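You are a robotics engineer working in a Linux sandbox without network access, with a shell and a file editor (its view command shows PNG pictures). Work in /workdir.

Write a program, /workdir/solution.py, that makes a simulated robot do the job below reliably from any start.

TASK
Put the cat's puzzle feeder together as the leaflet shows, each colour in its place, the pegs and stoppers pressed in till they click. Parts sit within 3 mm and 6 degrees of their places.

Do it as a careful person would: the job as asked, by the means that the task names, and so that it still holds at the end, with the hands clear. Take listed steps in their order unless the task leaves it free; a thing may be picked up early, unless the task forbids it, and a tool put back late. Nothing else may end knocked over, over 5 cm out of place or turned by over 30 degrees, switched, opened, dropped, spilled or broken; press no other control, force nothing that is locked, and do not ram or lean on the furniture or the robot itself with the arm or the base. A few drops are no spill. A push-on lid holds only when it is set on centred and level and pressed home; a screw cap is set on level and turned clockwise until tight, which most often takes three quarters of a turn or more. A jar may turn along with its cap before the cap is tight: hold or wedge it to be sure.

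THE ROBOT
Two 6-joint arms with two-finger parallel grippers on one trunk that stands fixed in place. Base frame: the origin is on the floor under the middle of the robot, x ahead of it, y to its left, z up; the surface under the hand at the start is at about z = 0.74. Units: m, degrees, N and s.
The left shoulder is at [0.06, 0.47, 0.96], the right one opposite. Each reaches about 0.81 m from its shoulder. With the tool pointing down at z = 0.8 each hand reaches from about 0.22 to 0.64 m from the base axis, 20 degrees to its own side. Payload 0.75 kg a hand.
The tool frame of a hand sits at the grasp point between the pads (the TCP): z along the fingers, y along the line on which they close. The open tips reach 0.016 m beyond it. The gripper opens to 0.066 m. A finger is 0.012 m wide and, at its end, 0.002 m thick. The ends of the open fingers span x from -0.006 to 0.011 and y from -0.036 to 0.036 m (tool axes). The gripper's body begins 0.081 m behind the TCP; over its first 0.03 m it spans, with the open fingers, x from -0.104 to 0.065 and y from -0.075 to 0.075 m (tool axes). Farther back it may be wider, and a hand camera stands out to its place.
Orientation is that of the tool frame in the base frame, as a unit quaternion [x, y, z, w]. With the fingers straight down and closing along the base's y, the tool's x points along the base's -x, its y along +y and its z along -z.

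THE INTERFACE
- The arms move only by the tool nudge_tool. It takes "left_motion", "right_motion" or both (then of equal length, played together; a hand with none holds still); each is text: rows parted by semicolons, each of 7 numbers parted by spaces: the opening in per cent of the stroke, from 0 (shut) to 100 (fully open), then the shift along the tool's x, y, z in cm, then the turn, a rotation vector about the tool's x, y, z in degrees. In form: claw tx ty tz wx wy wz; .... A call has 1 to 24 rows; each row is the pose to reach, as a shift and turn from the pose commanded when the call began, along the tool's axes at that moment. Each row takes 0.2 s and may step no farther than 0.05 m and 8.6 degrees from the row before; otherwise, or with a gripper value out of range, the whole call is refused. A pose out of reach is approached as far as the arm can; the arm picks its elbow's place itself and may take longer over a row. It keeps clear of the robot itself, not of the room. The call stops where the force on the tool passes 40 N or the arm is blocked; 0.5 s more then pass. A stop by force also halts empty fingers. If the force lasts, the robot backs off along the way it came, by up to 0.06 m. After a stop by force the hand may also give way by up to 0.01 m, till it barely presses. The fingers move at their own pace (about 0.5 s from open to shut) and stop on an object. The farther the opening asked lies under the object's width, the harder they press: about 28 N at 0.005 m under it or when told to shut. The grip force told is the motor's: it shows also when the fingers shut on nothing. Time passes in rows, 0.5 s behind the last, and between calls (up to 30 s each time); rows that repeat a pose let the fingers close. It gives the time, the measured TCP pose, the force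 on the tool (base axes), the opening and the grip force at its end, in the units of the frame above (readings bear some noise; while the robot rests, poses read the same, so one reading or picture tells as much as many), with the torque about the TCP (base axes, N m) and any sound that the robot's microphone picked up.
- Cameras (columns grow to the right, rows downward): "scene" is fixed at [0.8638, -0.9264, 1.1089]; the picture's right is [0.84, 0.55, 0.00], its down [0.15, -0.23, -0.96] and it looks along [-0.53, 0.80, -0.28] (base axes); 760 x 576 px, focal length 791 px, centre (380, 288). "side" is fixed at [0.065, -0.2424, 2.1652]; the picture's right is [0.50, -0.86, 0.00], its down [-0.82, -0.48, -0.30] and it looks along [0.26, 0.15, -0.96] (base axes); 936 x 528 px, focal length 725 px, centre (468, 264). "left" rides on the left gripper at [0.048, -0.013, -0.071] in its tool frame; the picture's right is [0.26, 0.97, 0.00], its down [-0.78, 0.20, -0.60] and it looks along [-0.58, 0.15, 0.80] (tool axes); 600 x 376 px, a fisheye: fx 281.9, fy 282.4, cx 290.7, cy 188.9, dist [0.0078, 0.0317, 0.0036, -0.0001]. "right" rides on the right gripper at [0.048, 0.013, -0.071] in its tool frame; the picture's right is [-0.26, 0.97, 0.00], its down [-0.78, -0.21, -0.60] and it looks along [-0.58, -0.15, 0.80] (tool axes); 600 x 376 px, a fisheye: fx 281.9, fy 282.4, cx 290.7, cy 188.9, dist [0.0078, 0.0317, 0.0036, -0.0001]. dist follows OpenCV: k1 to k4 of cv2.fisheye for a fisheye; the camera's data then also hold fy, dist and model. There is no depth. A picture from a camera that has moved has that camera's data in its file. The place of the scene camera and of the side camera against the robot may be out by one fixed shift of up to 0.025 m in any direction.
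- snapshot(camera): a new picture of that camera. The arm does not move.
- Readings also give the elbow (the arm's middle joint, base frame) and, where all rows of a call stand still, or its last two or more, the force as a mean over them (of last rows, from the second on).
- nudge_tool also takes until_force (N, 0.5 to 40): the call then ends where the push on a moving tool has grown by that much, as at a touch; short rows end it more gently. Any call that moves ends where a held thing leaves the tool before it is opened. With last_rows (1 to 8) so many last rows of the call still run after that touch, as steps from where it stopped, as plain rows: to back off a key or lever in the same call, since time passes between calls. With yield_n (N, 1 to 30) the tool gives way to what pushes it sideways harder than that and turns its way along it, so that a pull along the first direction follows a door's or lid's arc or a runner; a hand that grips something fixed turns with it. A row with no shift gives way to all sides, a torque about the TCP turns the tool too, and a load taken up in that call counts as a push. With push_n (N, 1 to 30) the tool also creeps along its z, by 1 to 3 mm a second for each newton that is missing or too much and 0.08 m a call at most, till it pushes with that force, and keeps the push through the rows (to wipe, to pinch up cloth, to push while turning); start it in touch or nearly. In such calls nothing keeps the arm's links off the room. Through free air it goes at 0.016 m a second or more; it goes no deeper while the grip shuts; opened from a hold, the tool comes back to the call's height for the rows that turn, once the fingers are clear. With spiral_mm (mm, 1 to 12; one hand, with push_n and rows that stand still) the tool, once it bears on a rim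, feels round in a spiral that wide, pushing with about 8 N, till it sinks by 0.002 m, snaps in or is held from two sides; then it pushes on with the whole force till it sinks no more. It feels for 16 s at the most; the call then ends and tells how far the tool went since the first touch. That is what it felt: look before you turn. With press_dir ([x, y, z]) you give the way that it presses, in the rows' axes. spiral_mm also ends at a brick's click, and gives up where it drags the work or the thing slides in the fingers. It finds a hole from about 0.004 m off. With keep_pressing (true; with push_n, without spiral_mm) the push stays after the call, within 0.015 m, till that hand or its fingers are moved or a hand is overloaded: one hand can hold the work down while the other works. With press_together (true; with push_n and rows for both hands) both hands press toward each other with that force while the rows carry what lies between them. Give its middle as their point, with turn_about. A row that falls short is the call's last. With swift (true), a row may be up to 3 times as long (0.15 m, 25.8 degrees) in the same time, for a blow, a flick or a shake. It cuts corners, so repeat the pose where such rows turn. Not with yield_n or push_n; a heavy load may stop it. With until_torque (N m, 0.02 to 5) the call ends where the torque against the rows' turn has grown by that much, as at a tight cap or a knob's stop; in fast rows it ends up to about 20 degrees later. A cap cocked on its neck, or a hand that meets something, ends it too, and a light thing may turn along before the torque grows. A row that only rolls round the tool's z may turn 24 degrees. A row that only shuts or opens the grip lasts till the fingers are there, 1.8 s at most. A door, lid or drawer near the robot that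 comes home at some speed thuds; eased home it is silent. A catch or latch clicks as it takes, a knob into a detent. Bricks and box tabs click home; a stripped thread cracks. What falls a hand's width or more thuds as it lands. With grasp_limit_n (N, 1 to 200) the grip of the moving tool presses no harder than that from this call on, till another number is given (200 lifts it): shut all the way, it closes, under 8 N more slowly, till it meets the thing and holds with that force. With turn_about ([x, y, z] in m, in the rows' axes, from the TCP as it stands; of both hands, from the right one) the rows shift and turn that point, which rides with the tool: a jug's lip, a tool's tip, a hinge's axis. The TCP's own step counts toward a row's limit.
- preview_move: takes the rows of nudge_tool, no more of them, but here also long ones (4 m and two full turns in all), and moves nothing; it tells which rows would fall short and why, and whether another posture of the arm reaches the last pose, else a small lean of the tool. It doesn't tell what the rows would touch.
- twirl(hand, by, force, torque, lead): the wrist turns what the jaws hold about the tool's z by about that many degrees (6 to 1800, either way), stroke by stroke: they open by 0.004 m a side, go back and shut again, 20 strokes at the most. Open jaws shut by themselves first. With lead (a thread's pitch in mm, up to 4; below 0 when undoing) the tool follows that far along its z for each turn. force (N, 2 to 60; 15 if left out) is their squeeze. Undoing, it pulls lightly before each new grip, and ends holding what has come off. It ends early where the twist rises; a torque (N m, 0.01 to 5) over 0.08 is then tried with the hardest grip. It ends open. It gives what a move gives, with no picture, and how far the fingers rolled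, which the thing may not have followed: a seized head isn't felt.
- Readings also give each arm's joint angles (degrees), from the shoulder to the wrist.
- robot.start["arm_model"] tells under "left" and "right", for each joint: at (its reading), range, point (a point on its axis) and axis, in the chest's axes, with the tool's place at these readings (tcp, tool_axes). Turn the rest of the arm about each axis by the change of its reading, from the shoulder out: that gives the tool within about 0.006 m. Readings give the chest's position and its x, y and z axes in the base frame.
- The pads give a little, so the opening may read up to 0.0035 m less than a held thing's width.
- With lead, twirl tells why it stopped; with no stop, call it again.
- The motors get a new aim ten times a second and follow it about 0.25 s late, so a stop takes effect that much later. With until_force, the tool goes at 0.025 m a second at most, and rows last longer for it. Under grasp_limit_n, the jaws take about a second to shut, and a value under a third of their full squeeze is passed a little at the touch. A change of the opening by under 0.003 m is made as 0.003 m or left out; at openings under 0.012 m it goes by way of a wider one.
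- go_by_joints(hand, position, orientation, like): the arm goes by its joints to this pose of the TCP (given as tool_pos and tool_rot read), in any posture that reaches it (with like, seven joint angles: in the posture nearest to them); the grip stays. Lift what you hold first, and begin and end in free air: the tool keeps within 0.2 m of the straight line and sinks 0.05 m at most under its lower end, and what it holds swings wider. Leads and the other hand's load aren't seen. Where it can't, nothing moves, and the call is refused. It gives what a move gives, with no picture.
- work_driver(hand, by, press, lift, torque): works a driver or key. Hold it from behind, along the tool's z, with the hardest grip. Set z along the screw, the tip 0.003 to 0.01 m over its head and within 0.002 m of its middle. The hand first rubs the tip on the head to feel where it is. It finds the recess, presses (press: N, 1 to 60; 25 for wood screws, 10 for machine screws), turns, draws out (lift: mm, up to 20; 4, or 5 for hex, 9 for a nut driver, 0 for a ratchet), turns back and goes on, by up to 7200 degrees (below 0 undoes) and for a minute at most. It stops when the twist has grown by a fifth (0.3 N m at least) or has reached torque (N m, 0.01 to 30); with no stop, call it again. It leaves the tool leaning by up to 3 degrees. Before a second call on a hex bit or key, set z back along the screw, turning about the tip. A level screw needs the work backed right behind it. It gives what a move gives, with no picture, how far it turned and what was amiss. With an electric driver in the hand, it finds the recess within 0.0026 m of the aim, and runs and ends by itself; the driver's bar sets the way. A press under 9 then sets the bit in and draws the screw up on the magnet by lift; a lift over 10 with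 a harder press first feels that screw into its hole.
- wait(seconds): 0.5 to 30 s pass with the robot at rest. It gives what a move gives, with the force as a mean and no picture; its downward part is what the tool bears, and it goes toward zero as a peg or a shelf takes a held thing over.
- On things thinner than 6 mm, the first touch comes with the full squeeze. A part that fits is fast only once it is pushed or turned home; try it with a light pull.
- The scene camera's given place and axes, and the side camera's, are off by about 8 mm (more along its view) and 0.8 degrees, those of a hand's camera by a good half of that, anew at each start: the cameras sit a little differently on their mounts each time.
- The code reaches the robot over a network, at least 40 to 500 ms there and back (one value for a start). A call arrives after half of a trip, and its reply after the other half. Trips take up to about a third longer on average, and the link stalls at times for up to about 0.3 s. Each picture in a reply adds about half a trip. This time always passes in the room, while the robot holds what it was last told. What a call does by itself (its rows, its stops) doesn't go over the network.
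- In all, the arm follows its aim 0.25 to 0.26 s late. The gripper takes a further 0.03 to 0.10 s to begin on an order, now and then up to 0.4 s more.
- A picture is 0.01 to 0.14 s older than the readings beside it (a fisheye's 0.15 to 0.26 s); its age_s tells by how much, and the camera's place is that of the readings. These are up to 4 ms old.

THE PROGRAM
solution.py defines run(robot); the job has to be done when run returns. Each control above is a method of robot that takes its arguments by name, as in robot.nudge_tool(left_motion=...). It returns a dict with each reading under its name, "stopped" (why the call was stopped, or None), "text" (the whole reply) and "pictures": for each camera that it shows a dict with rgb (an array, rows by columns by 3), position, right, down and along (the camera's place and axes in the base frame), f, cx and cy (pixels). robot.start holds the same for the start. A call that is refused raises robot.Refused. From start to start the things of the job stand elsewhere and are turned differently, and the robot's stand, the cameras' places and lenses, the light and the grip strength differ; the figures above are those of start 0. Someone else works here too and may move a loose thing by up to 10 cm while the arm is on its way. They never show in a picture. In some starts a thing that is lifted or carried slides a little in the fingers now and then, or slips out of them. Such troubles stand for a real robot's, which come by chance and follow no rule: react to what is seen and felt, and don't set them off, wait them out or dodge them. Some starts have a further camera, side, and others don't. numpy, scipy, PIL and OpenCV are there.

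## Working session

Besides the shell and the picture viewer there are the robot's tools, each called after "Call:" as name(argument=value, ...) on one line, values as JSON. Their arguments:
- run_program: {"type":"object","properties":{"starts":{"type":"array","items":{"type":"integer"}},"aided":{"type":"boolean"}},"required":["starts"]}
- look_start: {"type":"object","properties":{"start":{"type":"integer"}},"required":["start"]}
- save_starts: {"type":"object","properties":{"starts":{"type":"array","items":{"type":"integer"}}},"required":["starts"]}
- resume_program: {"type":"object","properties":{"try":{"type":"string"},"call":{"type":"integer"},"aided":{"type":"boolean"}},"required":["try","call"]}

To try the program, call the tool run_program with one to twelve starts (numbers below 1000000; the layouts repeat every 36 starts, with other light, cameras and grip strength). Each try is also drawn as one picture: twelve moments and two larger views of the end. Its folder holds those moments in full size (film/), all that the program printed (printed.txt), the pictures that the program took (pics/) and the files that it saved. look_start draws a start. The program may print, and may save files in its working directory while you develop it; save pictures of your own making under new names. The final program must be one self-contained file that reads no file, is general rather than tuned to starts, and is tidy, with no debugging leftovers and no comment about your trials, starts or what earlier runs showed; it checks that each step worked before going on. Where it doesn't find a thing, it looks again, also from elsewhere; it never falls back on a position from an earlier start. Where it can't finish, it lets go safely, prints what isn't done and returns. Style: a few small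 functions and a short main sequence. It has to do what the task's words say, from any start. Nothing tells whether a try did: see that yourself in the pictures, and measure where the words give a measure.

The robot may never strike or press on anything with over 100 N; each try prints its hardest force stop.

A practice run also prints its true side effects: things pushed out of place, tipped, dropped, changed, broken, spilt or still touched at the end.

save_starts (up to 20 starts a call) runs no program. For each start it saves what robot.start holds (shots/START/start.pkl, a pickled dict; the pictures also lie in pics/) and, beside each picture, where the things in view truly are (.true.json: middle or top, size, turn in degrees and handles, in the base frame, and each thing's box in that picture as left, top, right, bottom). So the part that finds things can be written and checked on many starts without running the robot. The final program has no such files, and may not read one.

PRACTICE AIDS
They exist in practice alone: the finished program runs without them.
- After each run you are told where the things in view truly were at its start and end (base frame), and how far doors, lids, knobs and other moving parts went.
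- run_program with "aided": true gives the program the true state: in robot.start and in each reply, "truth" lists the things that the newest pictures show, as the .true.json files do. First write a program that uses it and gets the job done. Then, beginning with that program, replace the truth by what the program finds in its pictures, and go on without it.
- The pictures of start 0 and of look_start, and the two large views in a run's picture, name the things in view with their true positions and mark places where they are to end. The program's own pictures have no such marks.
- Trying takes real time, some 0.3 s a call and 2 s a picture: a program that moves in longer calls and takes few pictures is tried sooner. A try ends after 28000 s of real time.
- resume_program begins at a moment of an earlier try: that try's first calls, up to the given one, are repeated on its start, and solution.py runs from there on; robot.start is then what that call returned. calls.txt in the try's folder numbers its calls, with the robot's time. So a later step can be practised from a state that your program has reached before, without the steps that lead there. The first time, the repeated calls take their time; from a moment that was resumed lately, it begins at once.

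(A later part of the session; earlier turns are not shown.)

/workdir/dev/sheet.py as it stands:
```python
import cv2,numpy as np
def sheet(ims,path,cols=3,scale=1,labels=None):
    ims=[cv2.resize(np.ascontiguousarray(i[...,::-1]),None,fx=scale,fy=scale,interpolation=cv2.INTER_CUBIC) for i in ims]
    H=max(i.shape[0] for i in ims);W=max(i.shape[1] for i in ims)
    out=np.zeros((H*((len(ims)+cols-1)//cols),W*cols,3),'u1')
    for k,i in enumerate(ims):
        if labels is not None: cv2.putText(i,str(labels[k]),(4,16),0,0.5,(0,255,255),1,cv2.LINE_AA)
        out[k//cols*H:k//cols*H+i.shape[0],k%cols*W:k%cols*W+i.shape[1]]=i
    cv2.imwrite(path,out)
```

```bash
cd /workdir/dev; export OMP_NUM_THREADS=1 OPENBLAS_NUM_THREADS=1; ls ../runs/025_start472/v | sed -n 1,400p | awk -F'[_.]' '$1+0>=365 && $1+0<=720' | tr '\n' ' '; cat show.py | head -40
```

```text
0366_check.jpg 0366_plan.pkl 0369_check.jpg 0378_grip.jpg 0381_grip.jpg 0390_check.jpg 0394_check.jpg 0394_plan.pkl 0396_check.jpg 0400_check.jpg 0409_grip.jpg 0411_grip.jpg 0414_grip.jpg 0453_check.jpg 0458_check.jpg 0473_plan.pkl 0475_check.jpg 0482_grip.jpg 0484_grip.jpg 0487_grip.jpg 0526_check.jpg 0542_plan.pkl 0545_check.jpg 0552_grip.jpg 0554_grip.jpg 0557_grip.jpg 0596_check.jpg 0612_plan.pkl 0615_check.jpg 0622_grip.jpg 0624_grip.jpg 0627_grip.jpg 0666_check.jpg 0682_plan.pkl 0684_check.jpg 0688_check.jpg 0698_grip.jpg 0702_grip.jpg 0704_grip.jpg 0713_check.jpg 0713_plan.pkl 0716_check.jpg "show.py run cols crop n... : sheet of the hook's pictures (first at or after call n); crop f=full, c=centre"
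import sys,glob,cv2,numpy as np
from sheet import sheet
run,cols,crop=sys.argv[1],int(sys.argv[2]),sys.argv[3]; ims=[]; lab=[]
for a in sys.argv[4:]:
    if ':' in a: run,a=a.split(':')
    F=sorted(glob.glob(glob.glob(f'/workdir/runs/{run}')[0]+'/v/*.jpg')); f=[f for f in F if int(f.split('/')[-1][:4])>=int(a)][0]
    im=cv2.imread(f)[...,::-1]; lab.append(f.split('/')[-1][:-4])
    ims.append(cv2.resize(im,(600,376),interpolation=cv2.INTER_AREA) if crop=='f' else im[90:690,330:830] if crop=='c' else cv2.resize(im[90:690,330:830],None,fx=.6,fy=.6,interpolation=cv2.INTER_AREA))
sheet(ims,'/workdir/pics/a.png',cols,labels=lab)
```

```bash
cd /workdir/dev; export OMP_NUM_THREADS=1 OPENBLAS_NUM_THREADS=1; python show.py 025_start472 5 s 369 378 390 400 409 411 453 458 475 482 526 596 666 688 698
```

```text
(no output)
```

View /workdir/pics/a.png

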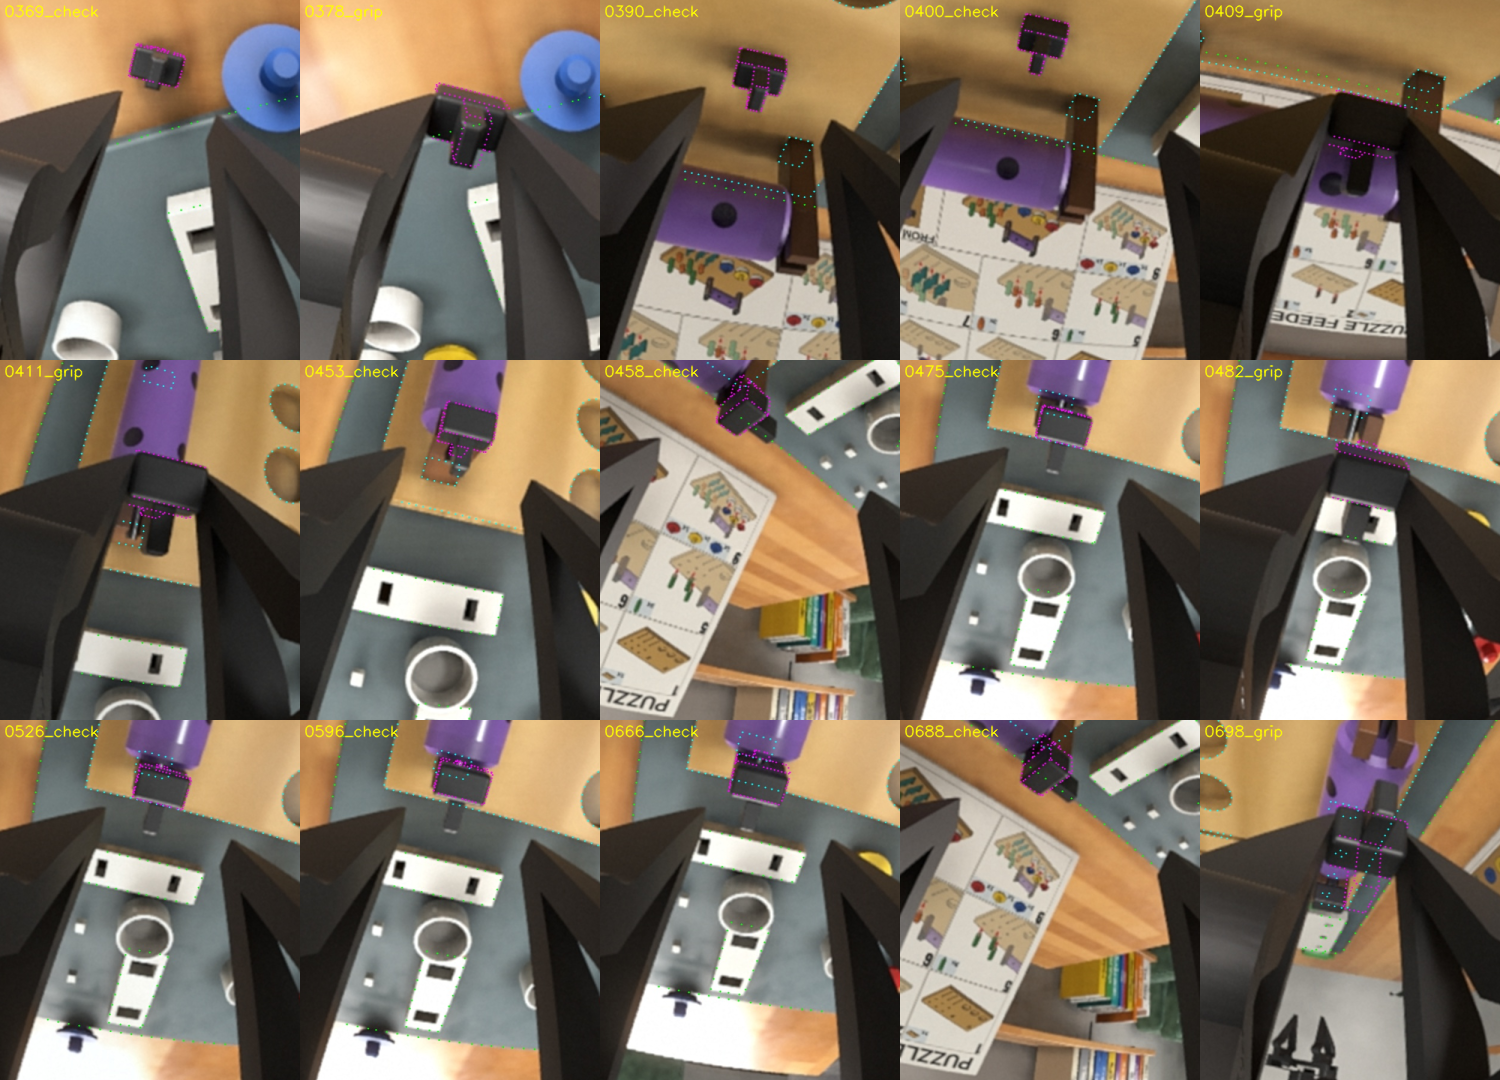

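```bash
cd /workdir; cat src/p3_vision.py; sed -n 1,60p src/p2_models.py; ls -la /tmp/cases | head -30; ls -t dev/*.py | head -12
```

```text
# ---------------------------------------------------------------- pictures

Paint = namedtuple("Paint", "hue dull vivid dark bright shade soft wide", defaults=(1, 0, 300, 9, 0.02, 0.03))


class View:
    """One picture of a hand camera, with the arm's readings and the camera's pose."""

    def __init__(self, picture, arm, fingers=True):
        self.picture, self.rgb, self.arm, self.maps = picture, picture["rgb"], arm, {}
        self.focal, self.centre = np.array([picture["f"], picture["fy"]]), np.array([picture["cx"], picture["cy"]])
        self.lens = np.r_[picture["dist"][::-1], 1]
        self.q, self.pose = arm.q, arm.tool() @ arm.mount
        self.tones = (cv2.GaussianBlur(np.sqrt(self.rgb + np.float32(8)), (0, 0), 0.7) * 320).astype(np.int16)
        self.clear = cv2.circle(np.zeros(self.rgb.shape[:2], np.uint8), self.centre.astype(int), 307, 1, -1)
        for side, corners in product((1, -1) if fingers else (), FINGER_FACETS):
            self.blot(self.clear, carry(inv(arm.mount), (corners + arm.width / 2 * Y) * [1, side, 1]))
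        self.clear = cv2.erode(self.clear, np.ones((7, 7)), borderValue=0)

    def project(self, points):
        """Pixels of points given in the camera's frame."""
        off = np.sqrt(points[..., 0] ** 2 + points[..., 1] ** 2) + 1e-9
        angle = np.minimum(np.arctan2(off, points[..., 2]), 2)
        return points[..., :2] * (angle * np.polyval(self.lens, angle * angle) / off)[..., None] * self.focal + self.centre

    def blot(self, mask, rim):
        cv2.fillPoly(mask, [self.project(rim).round().astype(np.int32)], 0)

    def sees(self, points, blockers=None):
        """Which points (camera's frame) are in the picture and behind neither the fingers nor the blockers."""
        free = self.sample(self.clear, self.project(points)[None])[0] > 0 if len(points) else np.zeros(0, bool)
        if blockers is not None and len(blockers):
            free[free] = ~hidden(np.zeros(3), points[free], blockers, 0.0007)
        return free

    def outline(self, shape, T, gap, blockers=None):
        """The part of the shape's outline that shows when the shape stands at T in the camera's frame."""
        outline = shape.outline(inv(T)[:3, 3], gap)
        seen = self.sees(carry(T, outline[0]), blockers)
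        return [a[seen] for a in outline]

    @staticmethod
    def sample(image, pixels):
        pixels = pixels.astype(np.float32)
        return cv2.remap(image, pixels[..., 0], pixels[..., 1], cv2.INTER_LINEAR).astype(np.float32)

    def likeness(self, paint):
        """How much each pixel looks like a paint, 0 to 255: by hue, saturation, brightness and brightness against what is round it."""
        if paint not in self.maps:
            hue, dull, vivid, dark, bright, shade, soft, wide = paint
            r, g, b = cv2.split(cv2.GaussianBlur(self.rgb * self.arm.gains.astype(np.float32), (0, 0), 0.8))
            light = r + g + b
            tint = (r - g + 0.577j * (r + g - 2 * b)) / (light + 30) * np.complex64(np.exp(-1j * hue * DEG))
            stray = abs(tint.imag) / (wide + 0.13 * abs(tint.real))
            margins = (np.minimum(tint.real - dull, vivid - tint.real) / (soft + 0.15 * dull), (1 - stray) * 3,
                       np.minimum(light - 3 * dark, 3 * bright - light) / 30, (shade - light / (cv2.blur(light, (61, 61)) + 1)) / 0.06)
            self.maps[paint] = (255 * np.prod([0.5 + 0.5 * np.tanh(m) for m in margins], 0)).astype(np.uint8)
        return self.maps[paint]

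    def edge_map(self, blur):
        """Blurred edge strength as a vector at twice the edge's angle, so that crossing edges count against."""
        if blur not in self.maps:
            du, dv = (cv2.Sobel(self.tones, cv2.CV_32F, *order) / 64 for order in ((1, 0), (0, 1)))
            uu, uv, vv = (cv2.transform(a, np.ones((1, 3))) for a in (du * du, du * dv, dv * dv))
            strength = np.dstack([vv - uu, -2 * uv]) / (np.sqrt(uu + vv)[..., None] + 15) ** 2
            self.maps[blur] = (cv2.GaussianBlur(strength * self.clear[..., None], (0, 0), blur) * (1 + blur) * 500).astype(np.int16)
        return self.maps[blur]

    def match(self, outline, poses, blur):
        """How well the outline lies on edges at each pose (camera's frame), summed over its points."""
        points, along, plain = outline
        if not len(points):
            return np.zeros(len(poses))
        if len(poses) > 2000:
            return np.concatenate([self.match(outline, some, blur) for some in np.array_split(poses, len(poses) // 1000)])
        pixels = self.project(carry(poses, points))
        u, v = np.moveaxis(self.project(carry(poses, points + 1e-4 * along)) - pixels, -1, 0)
        edge = self.sample(self.edge_map(blur), pixels)
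        return ((edge[..., 0] * (u * u - v * v) + edge[..., 1] * 2 * u * v) / (u * u + v * v + 1e-12)) @ plain / 1000

    def across(self, T, points, along):
        """The directions in the picture that cross an outline's edges."""
        return unit(self.project(carry(T, points + 1e-4 * along)) - self.project(carry(T, points)))[:, ::-1] * [1, -1]

    def nearest_edges(self, pixels, across, reach):
        """The offset to the best edge across each pixel, and a weight for it."""
        steps = np.arange(-reach - 1, reach + 1.01, 0.5)
        line = pixels[:, None] + steps[:, None] * across[:, None]
        tones = sum(self.sample(self.tones, line + k * across[:, None, ::-1] * [1, -1]) for k in (-1.2, 0, 1.2)) / 48
        slope = norm(tones[:, 2:] - tones[:, :-2])
        before, here, after = slope[:, :-2], slope[:, 1:-1], slope[:, 2:]
        weight = ((here >= after) & (here > before)) * (here / (here + 12)) ** 2
        best = np.arange(len(pixels)), np.argmax(weight * np.exp(-(steps[2:-2] / reach) ** 2), 1)
        fine = 0.25 * (after - before)[best] / np.maximum((2 * here - before - after)[best], 1e-6)
        return steps[2:-2][best[1]] + np.clip(fine, -0.5, 0.5), weight[best]


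@dataclass
class Fit:
    x: np.ndarray
    spread: np.ndarray
    hits: np.ndarray
    counts: np.ndarray

    @property
    def share(self):
        return self.hits.sum() / (self.counts.sum() + 5)


def climb(frames, targets, spread, blurs, tries=400):
    """A random search for the offsets, on less and less blurred edges."""
    best, root = np.zeros((1, len(spread))), np.linalg.cholesky(spread)
    for k, blur in enumerate(blurs):
        x = best[RNG.integers(len(best), size=tries)] + 0.65 ** k * RNG.normal(size=(tries, len(root))) @ root.T
        x[:len(best)] = best
        poses = frames(x)
        score = sum(view.match(view.outline(shape, poses[0, i], 0.03, blockers), poses[:, i], blur)
                    for i, (view, shape, blockers) in enumerate(targets))
        best = x[np.argsort(-score)[:6]]
    return best[0]


def fit(frames, targets, spread, blurs=(), reaches=(5, 3, 2, 2), gap=0.012, trust=1.0):
    """Finds the offsets x that lay outlines on picture edges, given their prior covariance and the trust in an edge point.

    targets lists (view, shape, blockers); frames maps rows of x to each target's pose in its camera's frame.
    """
    x, prior = climb(frames, targets, spread, blurs), np.linalg.inv(spread) / trust
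    for reach in reaches:
        poses = frames(x + 1e-6 * np.eye(len(x) + 1, len(x), -1))
        rows = [np.zeros((0, len(x) + 4))]
        for i, (view, shape, blockers) in enumerate(targets):
            points, along, plain = view.outline(shape, poses[0, i], gap, blockers)
            if len(points):
                pixels, across = view.project(carry(poses[:, i], points)), view.across(poses[0, i], points, along)
                slopes = ((pixels[1:] - pixels[0]) * across).sum(-1).T / 1e-6
                rows.append(np.c_[(slopes, *view.nearest_edges(pixels[0], across, reach), plain, np.full(len(points), i))])
        rows, step = np.vstack(rows), 0 * x
        slopes, (offset, weight, plain, which) = rows[:, :-4], rows[:, -4:].T
        for _ in range(4):
            weighted = slopes.T * 2 * weight * plain / (1 + ((offset - slopes @ step) * 4 / reach) ** 2)
            information = weighted @ slopes + prior
            step = np.linalg.solve(information, weighted @ offset - prior @ x)
        x = x + step
    hit = (abs(offset - slopes @ step) < 1) & (weight > 0.12)
    return Fit(x, np.linalg.inv(information), *(np.bincount(which.astype(int), w, len(targets)) for w in (hit * plain, plain)))


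def fit_pose(shape, T, views, sigma, about=None, blockers=lambda view: None, **options):
    """Refines the pose of a shape in several views; sigma is the prior spread of a twist in the frame about."""
    about, cameras = T if about is None else about, np.array([inv(view.pose) for view in views])
    found = fit(lambda x: cameras @ (about @ twist(x) @ inv(about) @ T)[:, None],
                [(view, shape, blockers(view)) for view in views], np.diag(np.square(sigma)), **options)
    return about @ twist(found.x) @ inv(about) @ T, found


def backing(shape, T, other, view, blockers):
    """How well the view backs those edges of the shape at T that it wouldn't have at the other pose."""
    T, other = inv(view.pose) @ T, inv(view.pose) @ other
    points, along, _ = view.outline(shape, T, 0.004, blockers)
    pixels, rivals = view.project(carry(T, points)), view.project(carry(other, shape.outline(inv(other)[:3, 3], 0.004)[0]))
    own = KDTree(rivals).query(pixels)[0] > 4
    return ((view.nearest_edges(pixels, view.across(T, points, along), 3)[1] > 0.08) - 0.4) @ own if own.any() else 0


def end_for_end(shape, T, known, weight, views, blockers):
    """Whether the shape lies the other way round than at T. Its known pose weighs as much as so many edge points."""
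    twin = T @ shape.flip
    vote = sum(backing(shape, T, twin, view, blockers(view)) - backing(shape, twin, T, view, blockers(view)) for view in views)
    return vote + weight * T[:3, 2] @ known[:3, 2] < 0


def painted(paint, points, views, masks):
    """How well the points (rows, columns, 3) show the paint, as a mean over the views that see them."""
    total, weight = 0, 4
    for view, mask in zip(views, masks):
        local = carry(inv(view.pose).astype(np.float32), points.astype(np.float32))
        pixels = view.project(local)
        seen = view.sample(mask, pixels) / (norm(local) ** 2 + 0.02)
        total, weight = total + seen * view.sample(view.likeness(paint), pixels) / 255, weight + seen
    return total / weight


def spill(paint, shape, T, views, masks):
    """How much paint shows just round the shape's silhouette, as a share of that silhouette."""
    square, shares = grid(*[np.linspace(-1.5, 1.5, 21)] * 2) * shape.radius, []
    for view, mask in zip(views, masks):
        eye, points = view.pose[:3, 3], carry(T, shape.middle[None]) + square @ view.pose[:3, :2].T
        covered = hidden(eye, 2 * points - eye, shape.bounds(T), 0.0008)
        shares.append(painted(paint, points[None], [view], [mask])[0] @ ~covered / (covered.sum() + 1))
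    return np.mean(shares)


def sweep(shape, poses, views, sigma, blurs, keep=6):
    """Tries a shape that shows from above at many poses, and refines the best few that differ."""
    score, found = 0, []
    for camera, view in ((inv(view.pose), view) for view in views):
        score += view.match(shape.outline(inv(camera @ poses[len(poses) // 2])[:3, 3], 0.06), camera @ poses, blurs[0])
    poses = poses[np.argsort(-score)[:2000]]
    while len(found) < keep and len(poses):
        found.append(fit_pose(shape, poses[0], views, sigma, blurs=blurs, reaches=(6, 4, 3, 2)))
        poses = poses[norm(carry(poses, shape.corners) - carry(poses[0], shape.corners)).max(1) > 0.03]
    return max(found, key=lambda one: one[1].hits.sum() * one[1].share)


def find_mount(pictures, arm):
    """Where the camera sits on the hand, from the open fingers in its pictures, and how well they match."""
    views = [View(picture, arm, False) for picture in pictures]
    for view in views:
        view.pose = np.eye(4)
    guesses = shift(grid(*[0.002 * np.arange(-n, n + 1) for n in (9, 9, 15)])) @ inv(MOUNTS[arm.side])
    score = sum(view.match(OpenFingers.outline(), guesses, 4) for view in views)
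    T, found = max((fit_pose(OpenFingers, T, views, np.array([4, 4, 5, 4, 4, 4]) * 1e-3, blurs=(4, 2.5, 2.5, 1.5, 1), reaches=(6, 4, 3, 2))
                    for T in guesses[np.argsort(-score)[:4]]), key=lambda one: one[1].share)
    return inv(T), found.share


# ---------------------------------------------------------------- the kit

TABLE, DECK, MAT_HEIGHT = -0.012, 0.022, 0.752
POST_HOLES = [(-0.135, 0.06), (-0.015, 0.06)]
TALL_HOLES = [(0.045, 0.07), (0.133, 0.07), (0.089, 0.024)]
SHORT_HOLES = [(0.089, 0.07), (0.045, 0.024), (0.133, 0.024)]
FENCE_SLOTS = [(0.056, -0.052), (0.094, -0.052), (0.132, -0.052)]
RECESSES = [(-0.125, -0.054), (-0.064, -0.054), (-0.003, -0.054)]
PEG_RACK = [(u, v) for u in (0.245, 0.3, 0.355) for v in (0.032, 0.088)]
STANDS = [(0.3, 0.06, 0.17, 0.1, 0.014), (0.29, -0.085, 0.13, 0.084, 0.012), (-0.335, 0.025, 0.1, 0.036, 0.016),
          (-0.218, 0.05, 0.028, 0.096, 0.015)]

BASE = Shape(block(0, 0, 0.32, 0.2, 0, DECK), edged=False, marks=[
    rect(0, 0, DECK, 0.32, 0.2), *[rect(*at, DECK, 0.0144, 0.0223) for at in POST_HOLES],
    *[ring(*at, DECK, 0.0051, 16) for at in TALL_HOLES + SHORT_HOLES],
    *[rect(*at, DECK, 0.0067, 0.0707) for at in FENCE_SLOTS], *[ring(*at, DECK, 0.0227) for at in RECESSES]])
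MAT = Shape(
    block(0, -0.0158, 0.84, 0.31, TABLE, 0), *[block(*stand[:4], 0, stand[4]) for stand in STANDS],
    *[block(u, v, 0.009, 0.009, 0, 0.008) for u in (-0.34, -0.28) for v in (0.087, 0.115)], edged=False, step=0.003,
    marks=[rect(0, -0.0158, 0, 0.8376, 0.3075), *[rect(u, v, h, w, d) for u, v, w, d, h in STANDS],
           *[ring(*at, 0.014, 0.0055, 16) for at in PEG_RACK]])
LEAFLET = Shape(block(0, 0.1485, 0.42, 0.297, -0.15, 0), edged=False, step=0.006, marks=[rect(0, 0.1485, 0, 0.42, 0.297)])
LEAN = shift((TABLE + 0.005) * Z) @ spin(0, 60 * DEG)


def peg(height):
    head = [(0.009 * np.cos(a), height - 0.009 + 0.009 * np.sin(a)) for a in np.radians([0, 22, 45, 67, 85])]
    return Shape(lathe((0.009, 0), *head), lathe((0.0049, 0.001), (0.0049, -0.011), (0.003, -0.013)))


def fence():
    y = np.array([-0.035, -0.031, -0.0215, -0.0135, -0.004, 0.004, 0.0135, 0.0215, 0.031, 0.035])
    top = 0.0368 + 0.0036 * np.cos(y * 2 * np.pi / 0.035)
    return Shape(*[np.array([(x, y[k], z) for x in (-0.003, 0.003) for k in piece for z in (0, top[k])])
                   for piece in ((0, 1, 2), (2, 3), (3, 4, 5, 6), (6, 7), (7, 8, 9))])


POST = Shape(block(0, 0, 0.0138, 0.0218, 0, 0.0615), *[block(0, y, 0.0138, 0.0073, 0.0615, 0.085) for y in (-0.00725, 0.00725)],
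             seams=[((-0.006, 0.0109 * side, 0.0615), (0.006, 0.0109 * side, 0.0615), side * Y) for side in (1, -1)])
DRUM = Shape(lathe((0.0162, -0.05), (0.019, -0.0472), (0.019, 0.0472), (0.0162, 0.05)), lathe((0.002, -0.069), (0.002, 0.069)))
STOPPER = Shape(block(0, 0, 0.0136, 0.0214, 0, 0.012), block(0, 0, 0.0128, 0.0063, -0.014, 0.001))
STOPPER.flip = shift(0.012 * Z) @ spin(0, np.pi)  # about its cap, which looks alike either way up
TALL, SHORT, FENCE = peg(0.052), peg(0.03), fence()
WELL = Shape(lathe((0.022, 0), (0.022, 0.03)), marks=[ring(0, 0, 0.03, 0.0192)])
COVER = Shape(lathe((0.024, 0.007), (0.024, 0.0105)), lathe((0.0077, 0.01), (0.0077, 0.026), (0.005, 0.029)),
              lathe((0.018, 0), (0.018, 0.008)))


# ---------------------------------------------------------------- the arms

TIP = np.array([0.0035, 0, 0.0155])
STROKE, SIGHT = 0.066, np.array([-0.48, 0, 0.88])
LIMITS = np.radians([[-170, -98, 16, -168, 12, -168], [170, 69.5, 170, 168, 119, 168]])
MOUNTS = {1: pose(Rotation.from_quat([0.24892, 0.19166, -0.57908, -0.75231]).as_matrix(), [0.048, -0.013, -0.071]),
          -1: pose(Rotation.from_quat([0.19166, 0.24892, -0.75231, -0.57908]).as_matrix(), [0.048, 0.013, -0.071])}
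UPPER_ARM, FOREARM, HAND = np.array([0.06, 0, 0.3]), 0.3, 0.1997
FINGER = [np.array([(-0.0013, 0, 0.0155), (0.0084, 0, 0.0155), (-0.0013, 0.0023, 0.0155), (0.0084, 0.0023, 0.0155),
                    (-0.027, 0.007, -0.056), (-0.027, 0.02, -0.056), (0.0195, 0.0055, -0.04), (0.0205, 0.0285, -0.044),
                    (0, 0.03, -0.06)]),
          np.vstack([ring(0.0205, -0.054, y, 0.0095, 12)[:, [0, 2, 1]] for y in (0.006, 0.029)]),
total 24556
drwxr-xr-x 2 agent agent    4096 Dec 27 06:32 .
drwxrwxrwt 6 root  root     4096 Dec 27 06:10 ..
-rw-r--r-- 1 agent agent 1987237 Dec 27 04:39 022_start363.pkl
-rw-r--r-- 1 agent agent 1995667 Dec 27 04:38 022_start395.pkl
-rw-r--r-- 1 agent agent 1876756 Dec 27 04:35 023_start397.pkl
-rw-r--r-- 1 agent agent 2115726 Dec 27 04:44 023_start401.pkl
-rw-r--r-- 1 agent agent  781495 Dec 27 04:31 023_start411.pkl
-rw-r--r-- 1 agent agent 1742671 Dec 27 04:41 023_start412.pkl
-rw-r--r-- 1 agent agent 1944290 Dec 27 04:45 023_start416.pkl
-rw-r--r-- 1 agent agent 2051723 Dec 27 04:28 023_start418.pkl
-rw-r--r-- 1 agent agent 1865743 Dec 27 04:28 023_start424.pkl
-rw-r--r-- 1 agent agent 1706306 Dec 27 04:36 023_start431.pkl
-rw-r--r-- 1 agent agent 2988296 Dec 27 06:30 024_start433.pkl
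-rw-r--r-- 1 agent agent 2306531 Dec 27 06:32 024_start434.pkl
-rw-r--r-- 1 agent agent 1747461 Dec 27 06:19 024_start447.pkl
dev/core.py
dev/e.py
dev/g6.py
dev/g5.py
dev/st4.py
dev/g4.py
dev/g3.py
dev/st3.py
dev/g2.py
dev/st2.py
dev/g1.py
dev/st1.py
```

```bash
cd /workdir/dev; cat replay.py; for f in g3.py g4.py g5.py st4.py; do echo "--- $f"; cat $f; done; grep -n "flip" ../src/*.py; cat ../src/p5_plan.py | sed -n 1,100p
```

```text
"replay.py RUN SRC : re-executes a logged run and dumps each recheck / check_hold case to /tmp/cases/RUN.pkl"
import sys,os,glob,pickle,types,time,numpy as np,cv2
from spy import load
name,src=sys.argv[1:3]; D='/workdir/runs/'+name; L=load(D+'/log.pkl')
files=sorted((f for f in glob.glob(D+'/pics/*.png')),key=lambda f:int(f.split('/')[-1].split('_')[0])); first=[f for f in files if f.split('/')[-1].startswith('000')]; files=files[len(first):]
M=types.ModuleType('old'); sys.modules['old']=M; G=M.__dict__
exec(''.join(open(f).read() for f in sorted(glob.glob(f'/workdir/dev/{src}/p*.py'))),G)
class End(BaseException): pass
class Fake:
    class Refused(Exception): pass
    def __init__(s):
        s.n=0; s.k=0; s.start=dict(L[0][2]); s.start['pictures']={c:dict(p,rgb=cv2.imread([f for f in first if c in f.split('/')[-1]][0])[...,::-1].copy()) for c,p in s.start['pictures'].items()}
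    def __getattr__(s,m):
        def call(**k):
            if s.n+1>=len(L): raise End('end')
            a,b,r=L[s.n+1]
            def same(x,y):
                if isinstance(x,str) and x[:1] in '0123456789': x,y=(np.array(t.replace(';',' ').split(),float) for t in (x,y)); return x.shape==y.shape and abs(x-y).max()<.3
                return x==y if isinstance(x,str) else np.allclose(x,y,atol=.003 if m!='go_by_joints' or np.size(x)!=7 else .5)
            if a!=m or set(k)!=set(b) or not all(same(k[x],b[x]) for x in k):
                s.bad=s.__dict__.get('bad',0)+1
                if s.bad>3: raise End('diverged')
                raise s.Refused('no way there')
            s.n+=1; s.bad=0; r=dict(r)
            if m=='snapshot': r['pictures']={k['camera']:dict(r['pictures'][k['camera']],rgb=cv2.imread(files[s.k])[...,::-1].copy(),n=s.n)}; s.k+=1
            return r
        return call
R=Fake(); C=[]; K=G['KIT']
def state(c):
    return dict(n=R.n,rig={k:(v.copy() if k!='spread' else v.astype(np.float32)) for k,v in c.rig.__dict__.items()},leaflet=c.leaflet,parts=[(K.index(p.kind),p.pose,None if p.goal is None else [g is p.goal for g in p.kind.goals].index(True),p.score) for p in c.parts],
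        arms=[dict(mount=a.mount,gains=a.gains,opening=a.opening,order=a.order,bias=a.bias,grip=a.grip,first_grip=a.first_grip,held=c.parts.index(a.held) if a.held else None) for a in c.arms])
orc,och,ow=G['recheck'],G['check_hold'],G['Cell'].watch
def recheck(c,p,views):
    s=state(c); i=c.parts.index(p); b=orc(c,p,views); f=sys._getframe(2).f_code.co_name
    C.append(dict(what='recheck',by=f,state=s,part=i,kind=K.index(p.kind),views=[(v.picture['n'],v.pose) for v in views],pose=b.pose,score=b.score,n=R.n)); return b
def watch(c,a): R.view=ow(c,a); return R.view
def check_hold(c,a,*w):
    g,f=a.grip,a.first_grip; och(c,a,*w); s=state(c)
    C.append(dict(what='hold',by=sys._getframe(1).f_code.co_name,state=s,arm=c.arms.index(a),kind=K.index(a.held.kind),views=[(R.view.picture['n'],R.view.pose)],before=g,first=f,grip=a.grip,wary=bool(w and w[0]),n=R.n))
G['recheck'],G['check_hold'],G['Cell'].watch=recheck,check_hold,watch
try: G['run'](R); why='done'
except End as e: why=str(e)
os.makedirs('/tmp/cases',exist_ok=True); pickle.dump(C,open(f'/tmp/cases/{name}.pkl','wb')); print(name,why,R.n,len(L),len(C),'cpu %.0f'%time.process_time())
--- g3.py
from cs import *
def vote(shape,T,views,blockers):
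    twin=T@shape.flip
    return sum(backing(shape,T,twin,v,blockers(v))-backing(shape,twin,T,v,blockers(v)) for v in views)
for pat in sys.argv[1:]:
  out={}
  for k in cases(pat):
    if k['kind']!=2: continue
    c,views=build(k); v=views[0]
    if k['what']=='hold':
        arm=c.arms[k['arm']]; planes=faces(FINGER[0])@shift(-arm.width/2*Y)
        bare=View(v.picture,arm,False); bare.pose=v.pose; tool=v.pose@inv(arm.mount); fingers=np.array([planes,planes*[1,-1,1,1]])@arm.mount
        x=vote(STOPPER,tool@k['grip'],[bare],lambda _:fingers); t='h'
    else:
        c.parts.pop(k['part']); x=vote(STOPPER,k['pose'],views,c.hiding()); t='r'
    out.setdefault(k['run'],[]).append('%d%s%+.0f'%(k['n'],t,x))
  for r,o in out.items(): print(r,' '.join(o))
--- g4.py
from rp import *
import re
K=KIT[2]; risky=[g for g in K.grasps if g.risk==3]
for f in sorted(glob.glob('/workdir/runs/02[1-4]_*/trace.txt')):
    L=open(f).read().split('\n'); name=f.split('/')[-2]; first=None; done=False
    for i,l in enumerate(L):
        if '===== stopper' in l: first=L[i+1] if 'plan' in L[i+1] else None; goal=np.array(re.search(r'\[(.*)\]',l).group(1).split(),float); done=False
        if '===== tall' in l: break
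        if first and not done and 'place GOAL' in l:
            done=True
            if not re.search(r'w1[23]\.',[x for x in L[:i] if ' grip ' in x][-1]): continue
            n=int(first.split()[0]); R=Run(name); c=R.cell(n); at=np.array(re.search(r'\[(.*?)\]',first).group(1).split(),float)/1e3
            part=min(c.loose(K),key=lambda p:norm(p.centre-at)); G=min(K.goals,key=lambda g:norm(g[:3,3]-goal/1e3)); o=[]
            for risk in (3,20):
                for g in risky: g.risk=risk
                hulls=c.obstacles(part); here=holds(c,part,hulls,0); stops=chart(c,part,G,here.grasps,hulls); total=here.cost+onward(stops)
                ho=min([w[0] for w in hand_overs(c,K,here,stops,hulls)]+[99]) if total.min()>7 else 99
                o.append('%.1f/%.1f'%(total.min(),ho))
            print(name,n,'up',part.pose[2,:3].round(1),*o,flush=True)
--- g5.py
from cs import *
for k in cases(sys.argv[1]):
    if k['kind']!=0 or k['what']!='recheck': continue
    c,views=build(k); p=c.parts.pop(k['part']); kind=p.kind; T=k['pose']
    points=carry(T,kind.shape.middle+.85*(kind.shape.samples-kind.shape.middle)); o=[]
    for paint in eval(sys.argv[2]): o.append('%.2f'%painted(paint,points[None],views,[v.clear for v in views])[0].mean())
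    v=views[0]; px=v.sample(v.rgb*v.arm.gains.astype(np.float32),v.project(carry(inv(v.pose),points))[None])[0]
    print(k['run'][-3:],k['n'],'%.2f'%k['score'],*o,np.median(px,0).round(),np.percentile(px.mean(1),85).round())
--- st4.py
import glob,re,sys,numpy as np,collections
for f in sorted(glob.glob('/workdir/runs/0[12][0-9]_*/trace.txt')):
    run=f.split('/')[-2]
    if int(run[:3])<19: continue
    kind=None; L=open(f).read().split('\n'); arm=False
    for i,l in enumerate(L):
        m=re.search(r'plan (.*?) \[',l)
        if m and 'plan' in l[:12]: kind=m.group(1).split()[-1]
        if '  place ' in l: arm='GOAL' in l
        m=re.search(r'grip (\d+)/(\d+) w([\d.]+) \[(.*?)\] slid (\S+)',l)
        if m and arm:
            arm=False; near=int(m.group(1))/(int(m.group(2))+5)
            if near<.22:
                nxt=[x for x in L[i+1:] if 'TROUBLE' in x or 'DONE' in x or ' plan ' in x or 'push_home' in x][:1]
                print(run,kind,re.sub(' +',' ',l)[:70],'->',re.sub(' +',' ',nxt[0])[:38] if nxt else '')
../src/p1_geometry.py:144:        self.radius, self.flip = norm(self.corners - self.middle).max(), shift(2 * self.middle) @ spin(0, np.pi)
../src/p2_models.py:42:STOPPER.flip = shift(0.012 * Z) @ spin(0, np.pi)  # about its cap, which looks alike either way up
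../src/p3_vision.py:168:    twin = T @ shape.flip
../src/p8_work.py:86:        best = cell.weigh(kind, best.pose @ kind.shape.flip, views, (1, 1, 1, 20, 20, 20), ())
../src/p8_work.py:150:        arm.grip = arm.first_grip = arm.grip @ kind.shape.flip
# ---------------------------------------------------------------- parts and grasps

@dataclass(eq=False)
class Kind:
    """A kind of part, which may look like any of its paints. Its goals lie in the base's frame, its racks in the mat's.
    It rests with one of ups upward, or one of falls after a drop. It goes into its hole by entry, and has found it once in by lead."""
    name: str
    shape: Shape
    paints: list
    turns: np.ndarray
    ups: list
    grasps: list
    goals: list
    entry: float
    racks: list = field(default_factory=list)
    clicks: bool = False
    lead: float = 0.003
    falls: list = field(default_factory=list)


@dataclass(eq=False)
class Part:
    """A part that was found. It counts as seen with a score of least or more; barred lists where the tips couldn't get to it."""
    kind: Kind
    pose: np.ndarray
    goal: object = None
    score: float = 0.0
    least: float = 1.0
    fittings: int = 0
    barred: list = field(default_factory=list)

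    @property
    def centre(self):
        return carry(self.pose, self.kind.shape.middle[None])[0]


@dataclass(eq=False)
class Grasp:
    """The tool's pose in the part's frame. The risk counts only when the part is fitted; a rough grasp never fits it."""
    pose: np.ndarray
    width: float
    cost: float = 0.0
    risk: float = 0.0

    @property
    def rough(self):
        return self.risk == np.inf


def pinches(width, depth, leans, *points, turn=np.eye(4), risk=0):
    """Grasps that close along the turned y axis, with the tips depth past a point (y, z, cost)."""
    return [Grasp(shift((0, y, z)) @ turn @ aim((0, 0, 0), 0, lean) @ shift(depth * Z - TIP), width, cost, risk)
            for y, z, cost in points for lean in leans]


def places(spots, z):
    return [shift((*spot, z)) for spot in spots]


ROUND, HALF = spin(2, np.arange(0, 360, 15) * DEG), spin(2, np.array([0, np.pi]))
UP, DOWN, X_UP, Y_UP, ACROSS = np.eye(4), spin(0, np.pi), spin(1, -np.pi / 2), spin(0, np.pi / 2), spin(2, np.pi / 2)
STEEP, SIDEWAYS, BELOW = np.arange(-60, 61, 10), np.array([-120, -105, -90, -75, 75, 90, 105, 120]), np.array([-150, 150, 180])
SLANT = np.r_[STEEP, -55, -45, 45, 55, SIDEWAYS]
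KIT = [
    Kind("post", POST, [Paint(50, 0.06, 0.27, bright=85), Paint(47, 0.1, 0.27, bright=120, wide=0.01)], HALF, [X_UP, Y_UP],
         pinches(0.022, 0.003, SLANT, (0, 0.04, 0), (0, 0.054, 0.2), (0, 0.07, 0.8)) + pinches(0.022, 0.003, SIDEWAYS, (0, 0.025, 0.4))
         + pinches(0.014, 0.004, SLANT, (0, 0.045, 0.1), turn=ACROSS),
         places(POST_HOLES, 0.008), 0.014, places([(-0.365, 0.025), (-0.305, 0.025)], 0), falls=[UP, DOWN]),
    Kind("drum", DRUM, [Paint(-63, 0.06)], np.vstack([ROUND, DOWN @ ROUND]), [X_UP],
         pinches(0.038, 0.008, np.arange(40, 141, 10), (0, 0, 0), (0, 0.022, 0.6), (0, -0.022, 0.6)),
         [shift((-0.075, 0.06, 0.072)) @ X_UP], 0.023),
    Kind("stopper", STOPPER, [Paint(-30, -0.004, 0.04, 0, 100, 1.1, 0.007, 0.06), Paint(25, -0.035, 0.11, 0, 90, 0.85)],
         HALF, [X_UP, Y_UP, DOWN],
         pinches(0.0214, 0.001, np.r_[SLANT, BELOW], (0, 0.007, 0))
         + pinches(0.0136, 0.001, np.r_[SLANT, BELOW], (0, 0.007, 0), turn=ACROSS, risk=8)
         + pinches(0.0128, 0.001, np.r_[SIDEWAYS, BELOW], (0, -0.008, 0.5), turn=ACROSS)
         + pinches(0.026, 0.001, np.arange(-90, 90, 10), (0, -0.001, 0.8), turn=Y_UP),
         places(POST_HOLES, 0.093), 0.014, clicks=True, falls=[UP]),
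    Kind("tall peg", TALL, [Paint(152, 0.08)], ROUND, [X_UP],
         pinches(0.018, 0.004, SLANT, (0, 0.034, 0)) + pinches(0.018, 0.004, SIDEWAYS, (0, 0.012, 0.2)),
         places(TALL_HOLES, DECK), 0.013, places(PEG_RACK, 0.014), True, 0.001),
    Kind("short peg", SHORT, [Paint(52, 0.27, dark=85)], ROUND, [X_UP],
         pinches(0.018, 0.004, SLANT, (0, 0.018, 0)) + pinches(0.018, 0.004, SIDEWAYS, (0, 0.005, 0.3))
         + pinches(0.0096, 0.003, SIDEWAYS, (0, -0.008, 0.8)),
         places(SHORT_HOLES, DECK), 0.013, places(PEG_RACK, 0.014), True, 0.001),
    Kind("fence", FENCE, [Paint(213, 0.1)], HALF, [X_UP],
         pinches(0.006, 0.004, np.r_[-60:61:5, SIDEWAYS], (0, 0.025, 0), (0.02, 0.024, 0.6), (-0.02, 0.024, 0.6),
                 (0.028, 0.029, 1.2), (-0.028, 0.029, 1.2), turn=ACROSS)
         + pinches(0.04, 0.0015, (-20, 0, 20), (0, 0.02, 1), turn=X_UP @ ACROSS),
         places(FENCE_SLOTS, 0.008), 0.014, places([(u, -0.085) for u in (0.244, 0.29, 0.336)], 0), falls=[UP, DOWN, Y_UP]),
    Kind("well", WELL, [Paint(50, -0.025, 0.08, dark=70)], ROUND, [UP, spin(0, 0.6), X_UP, DOWN],
         pinches(0.044, 0.002, SLANT, (0, 0.022, 0)) + pinches(0.044, 0.002, np.r_[SIDEWAYS, BELOW], (0, 0.008, 0.3)),
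         places(RECESSES, 0.008), 0.014),
    *[Kind(name + " cover", COVER, [Paint(hue, dull)], ROUND, [UP, spin(0, 0.6), spin(0, 2.3)],
           pinches(0.0154, 0.002, STEEP, (0, 0.02, 0)) + pinches(0.048, 0.003, np.r_[SIDEWAYS, BELOW], (0, 0.009, 0.8)),
           places([spot], 0.031), 0.007, falls=[DOWN])
      for name, hue, dull, spot in zip(("red", "yellow", "blue"), (31, 80, 252), (0.16, 0.17, 0.1), RECESSES)]]


def rests(kind, ups):
```

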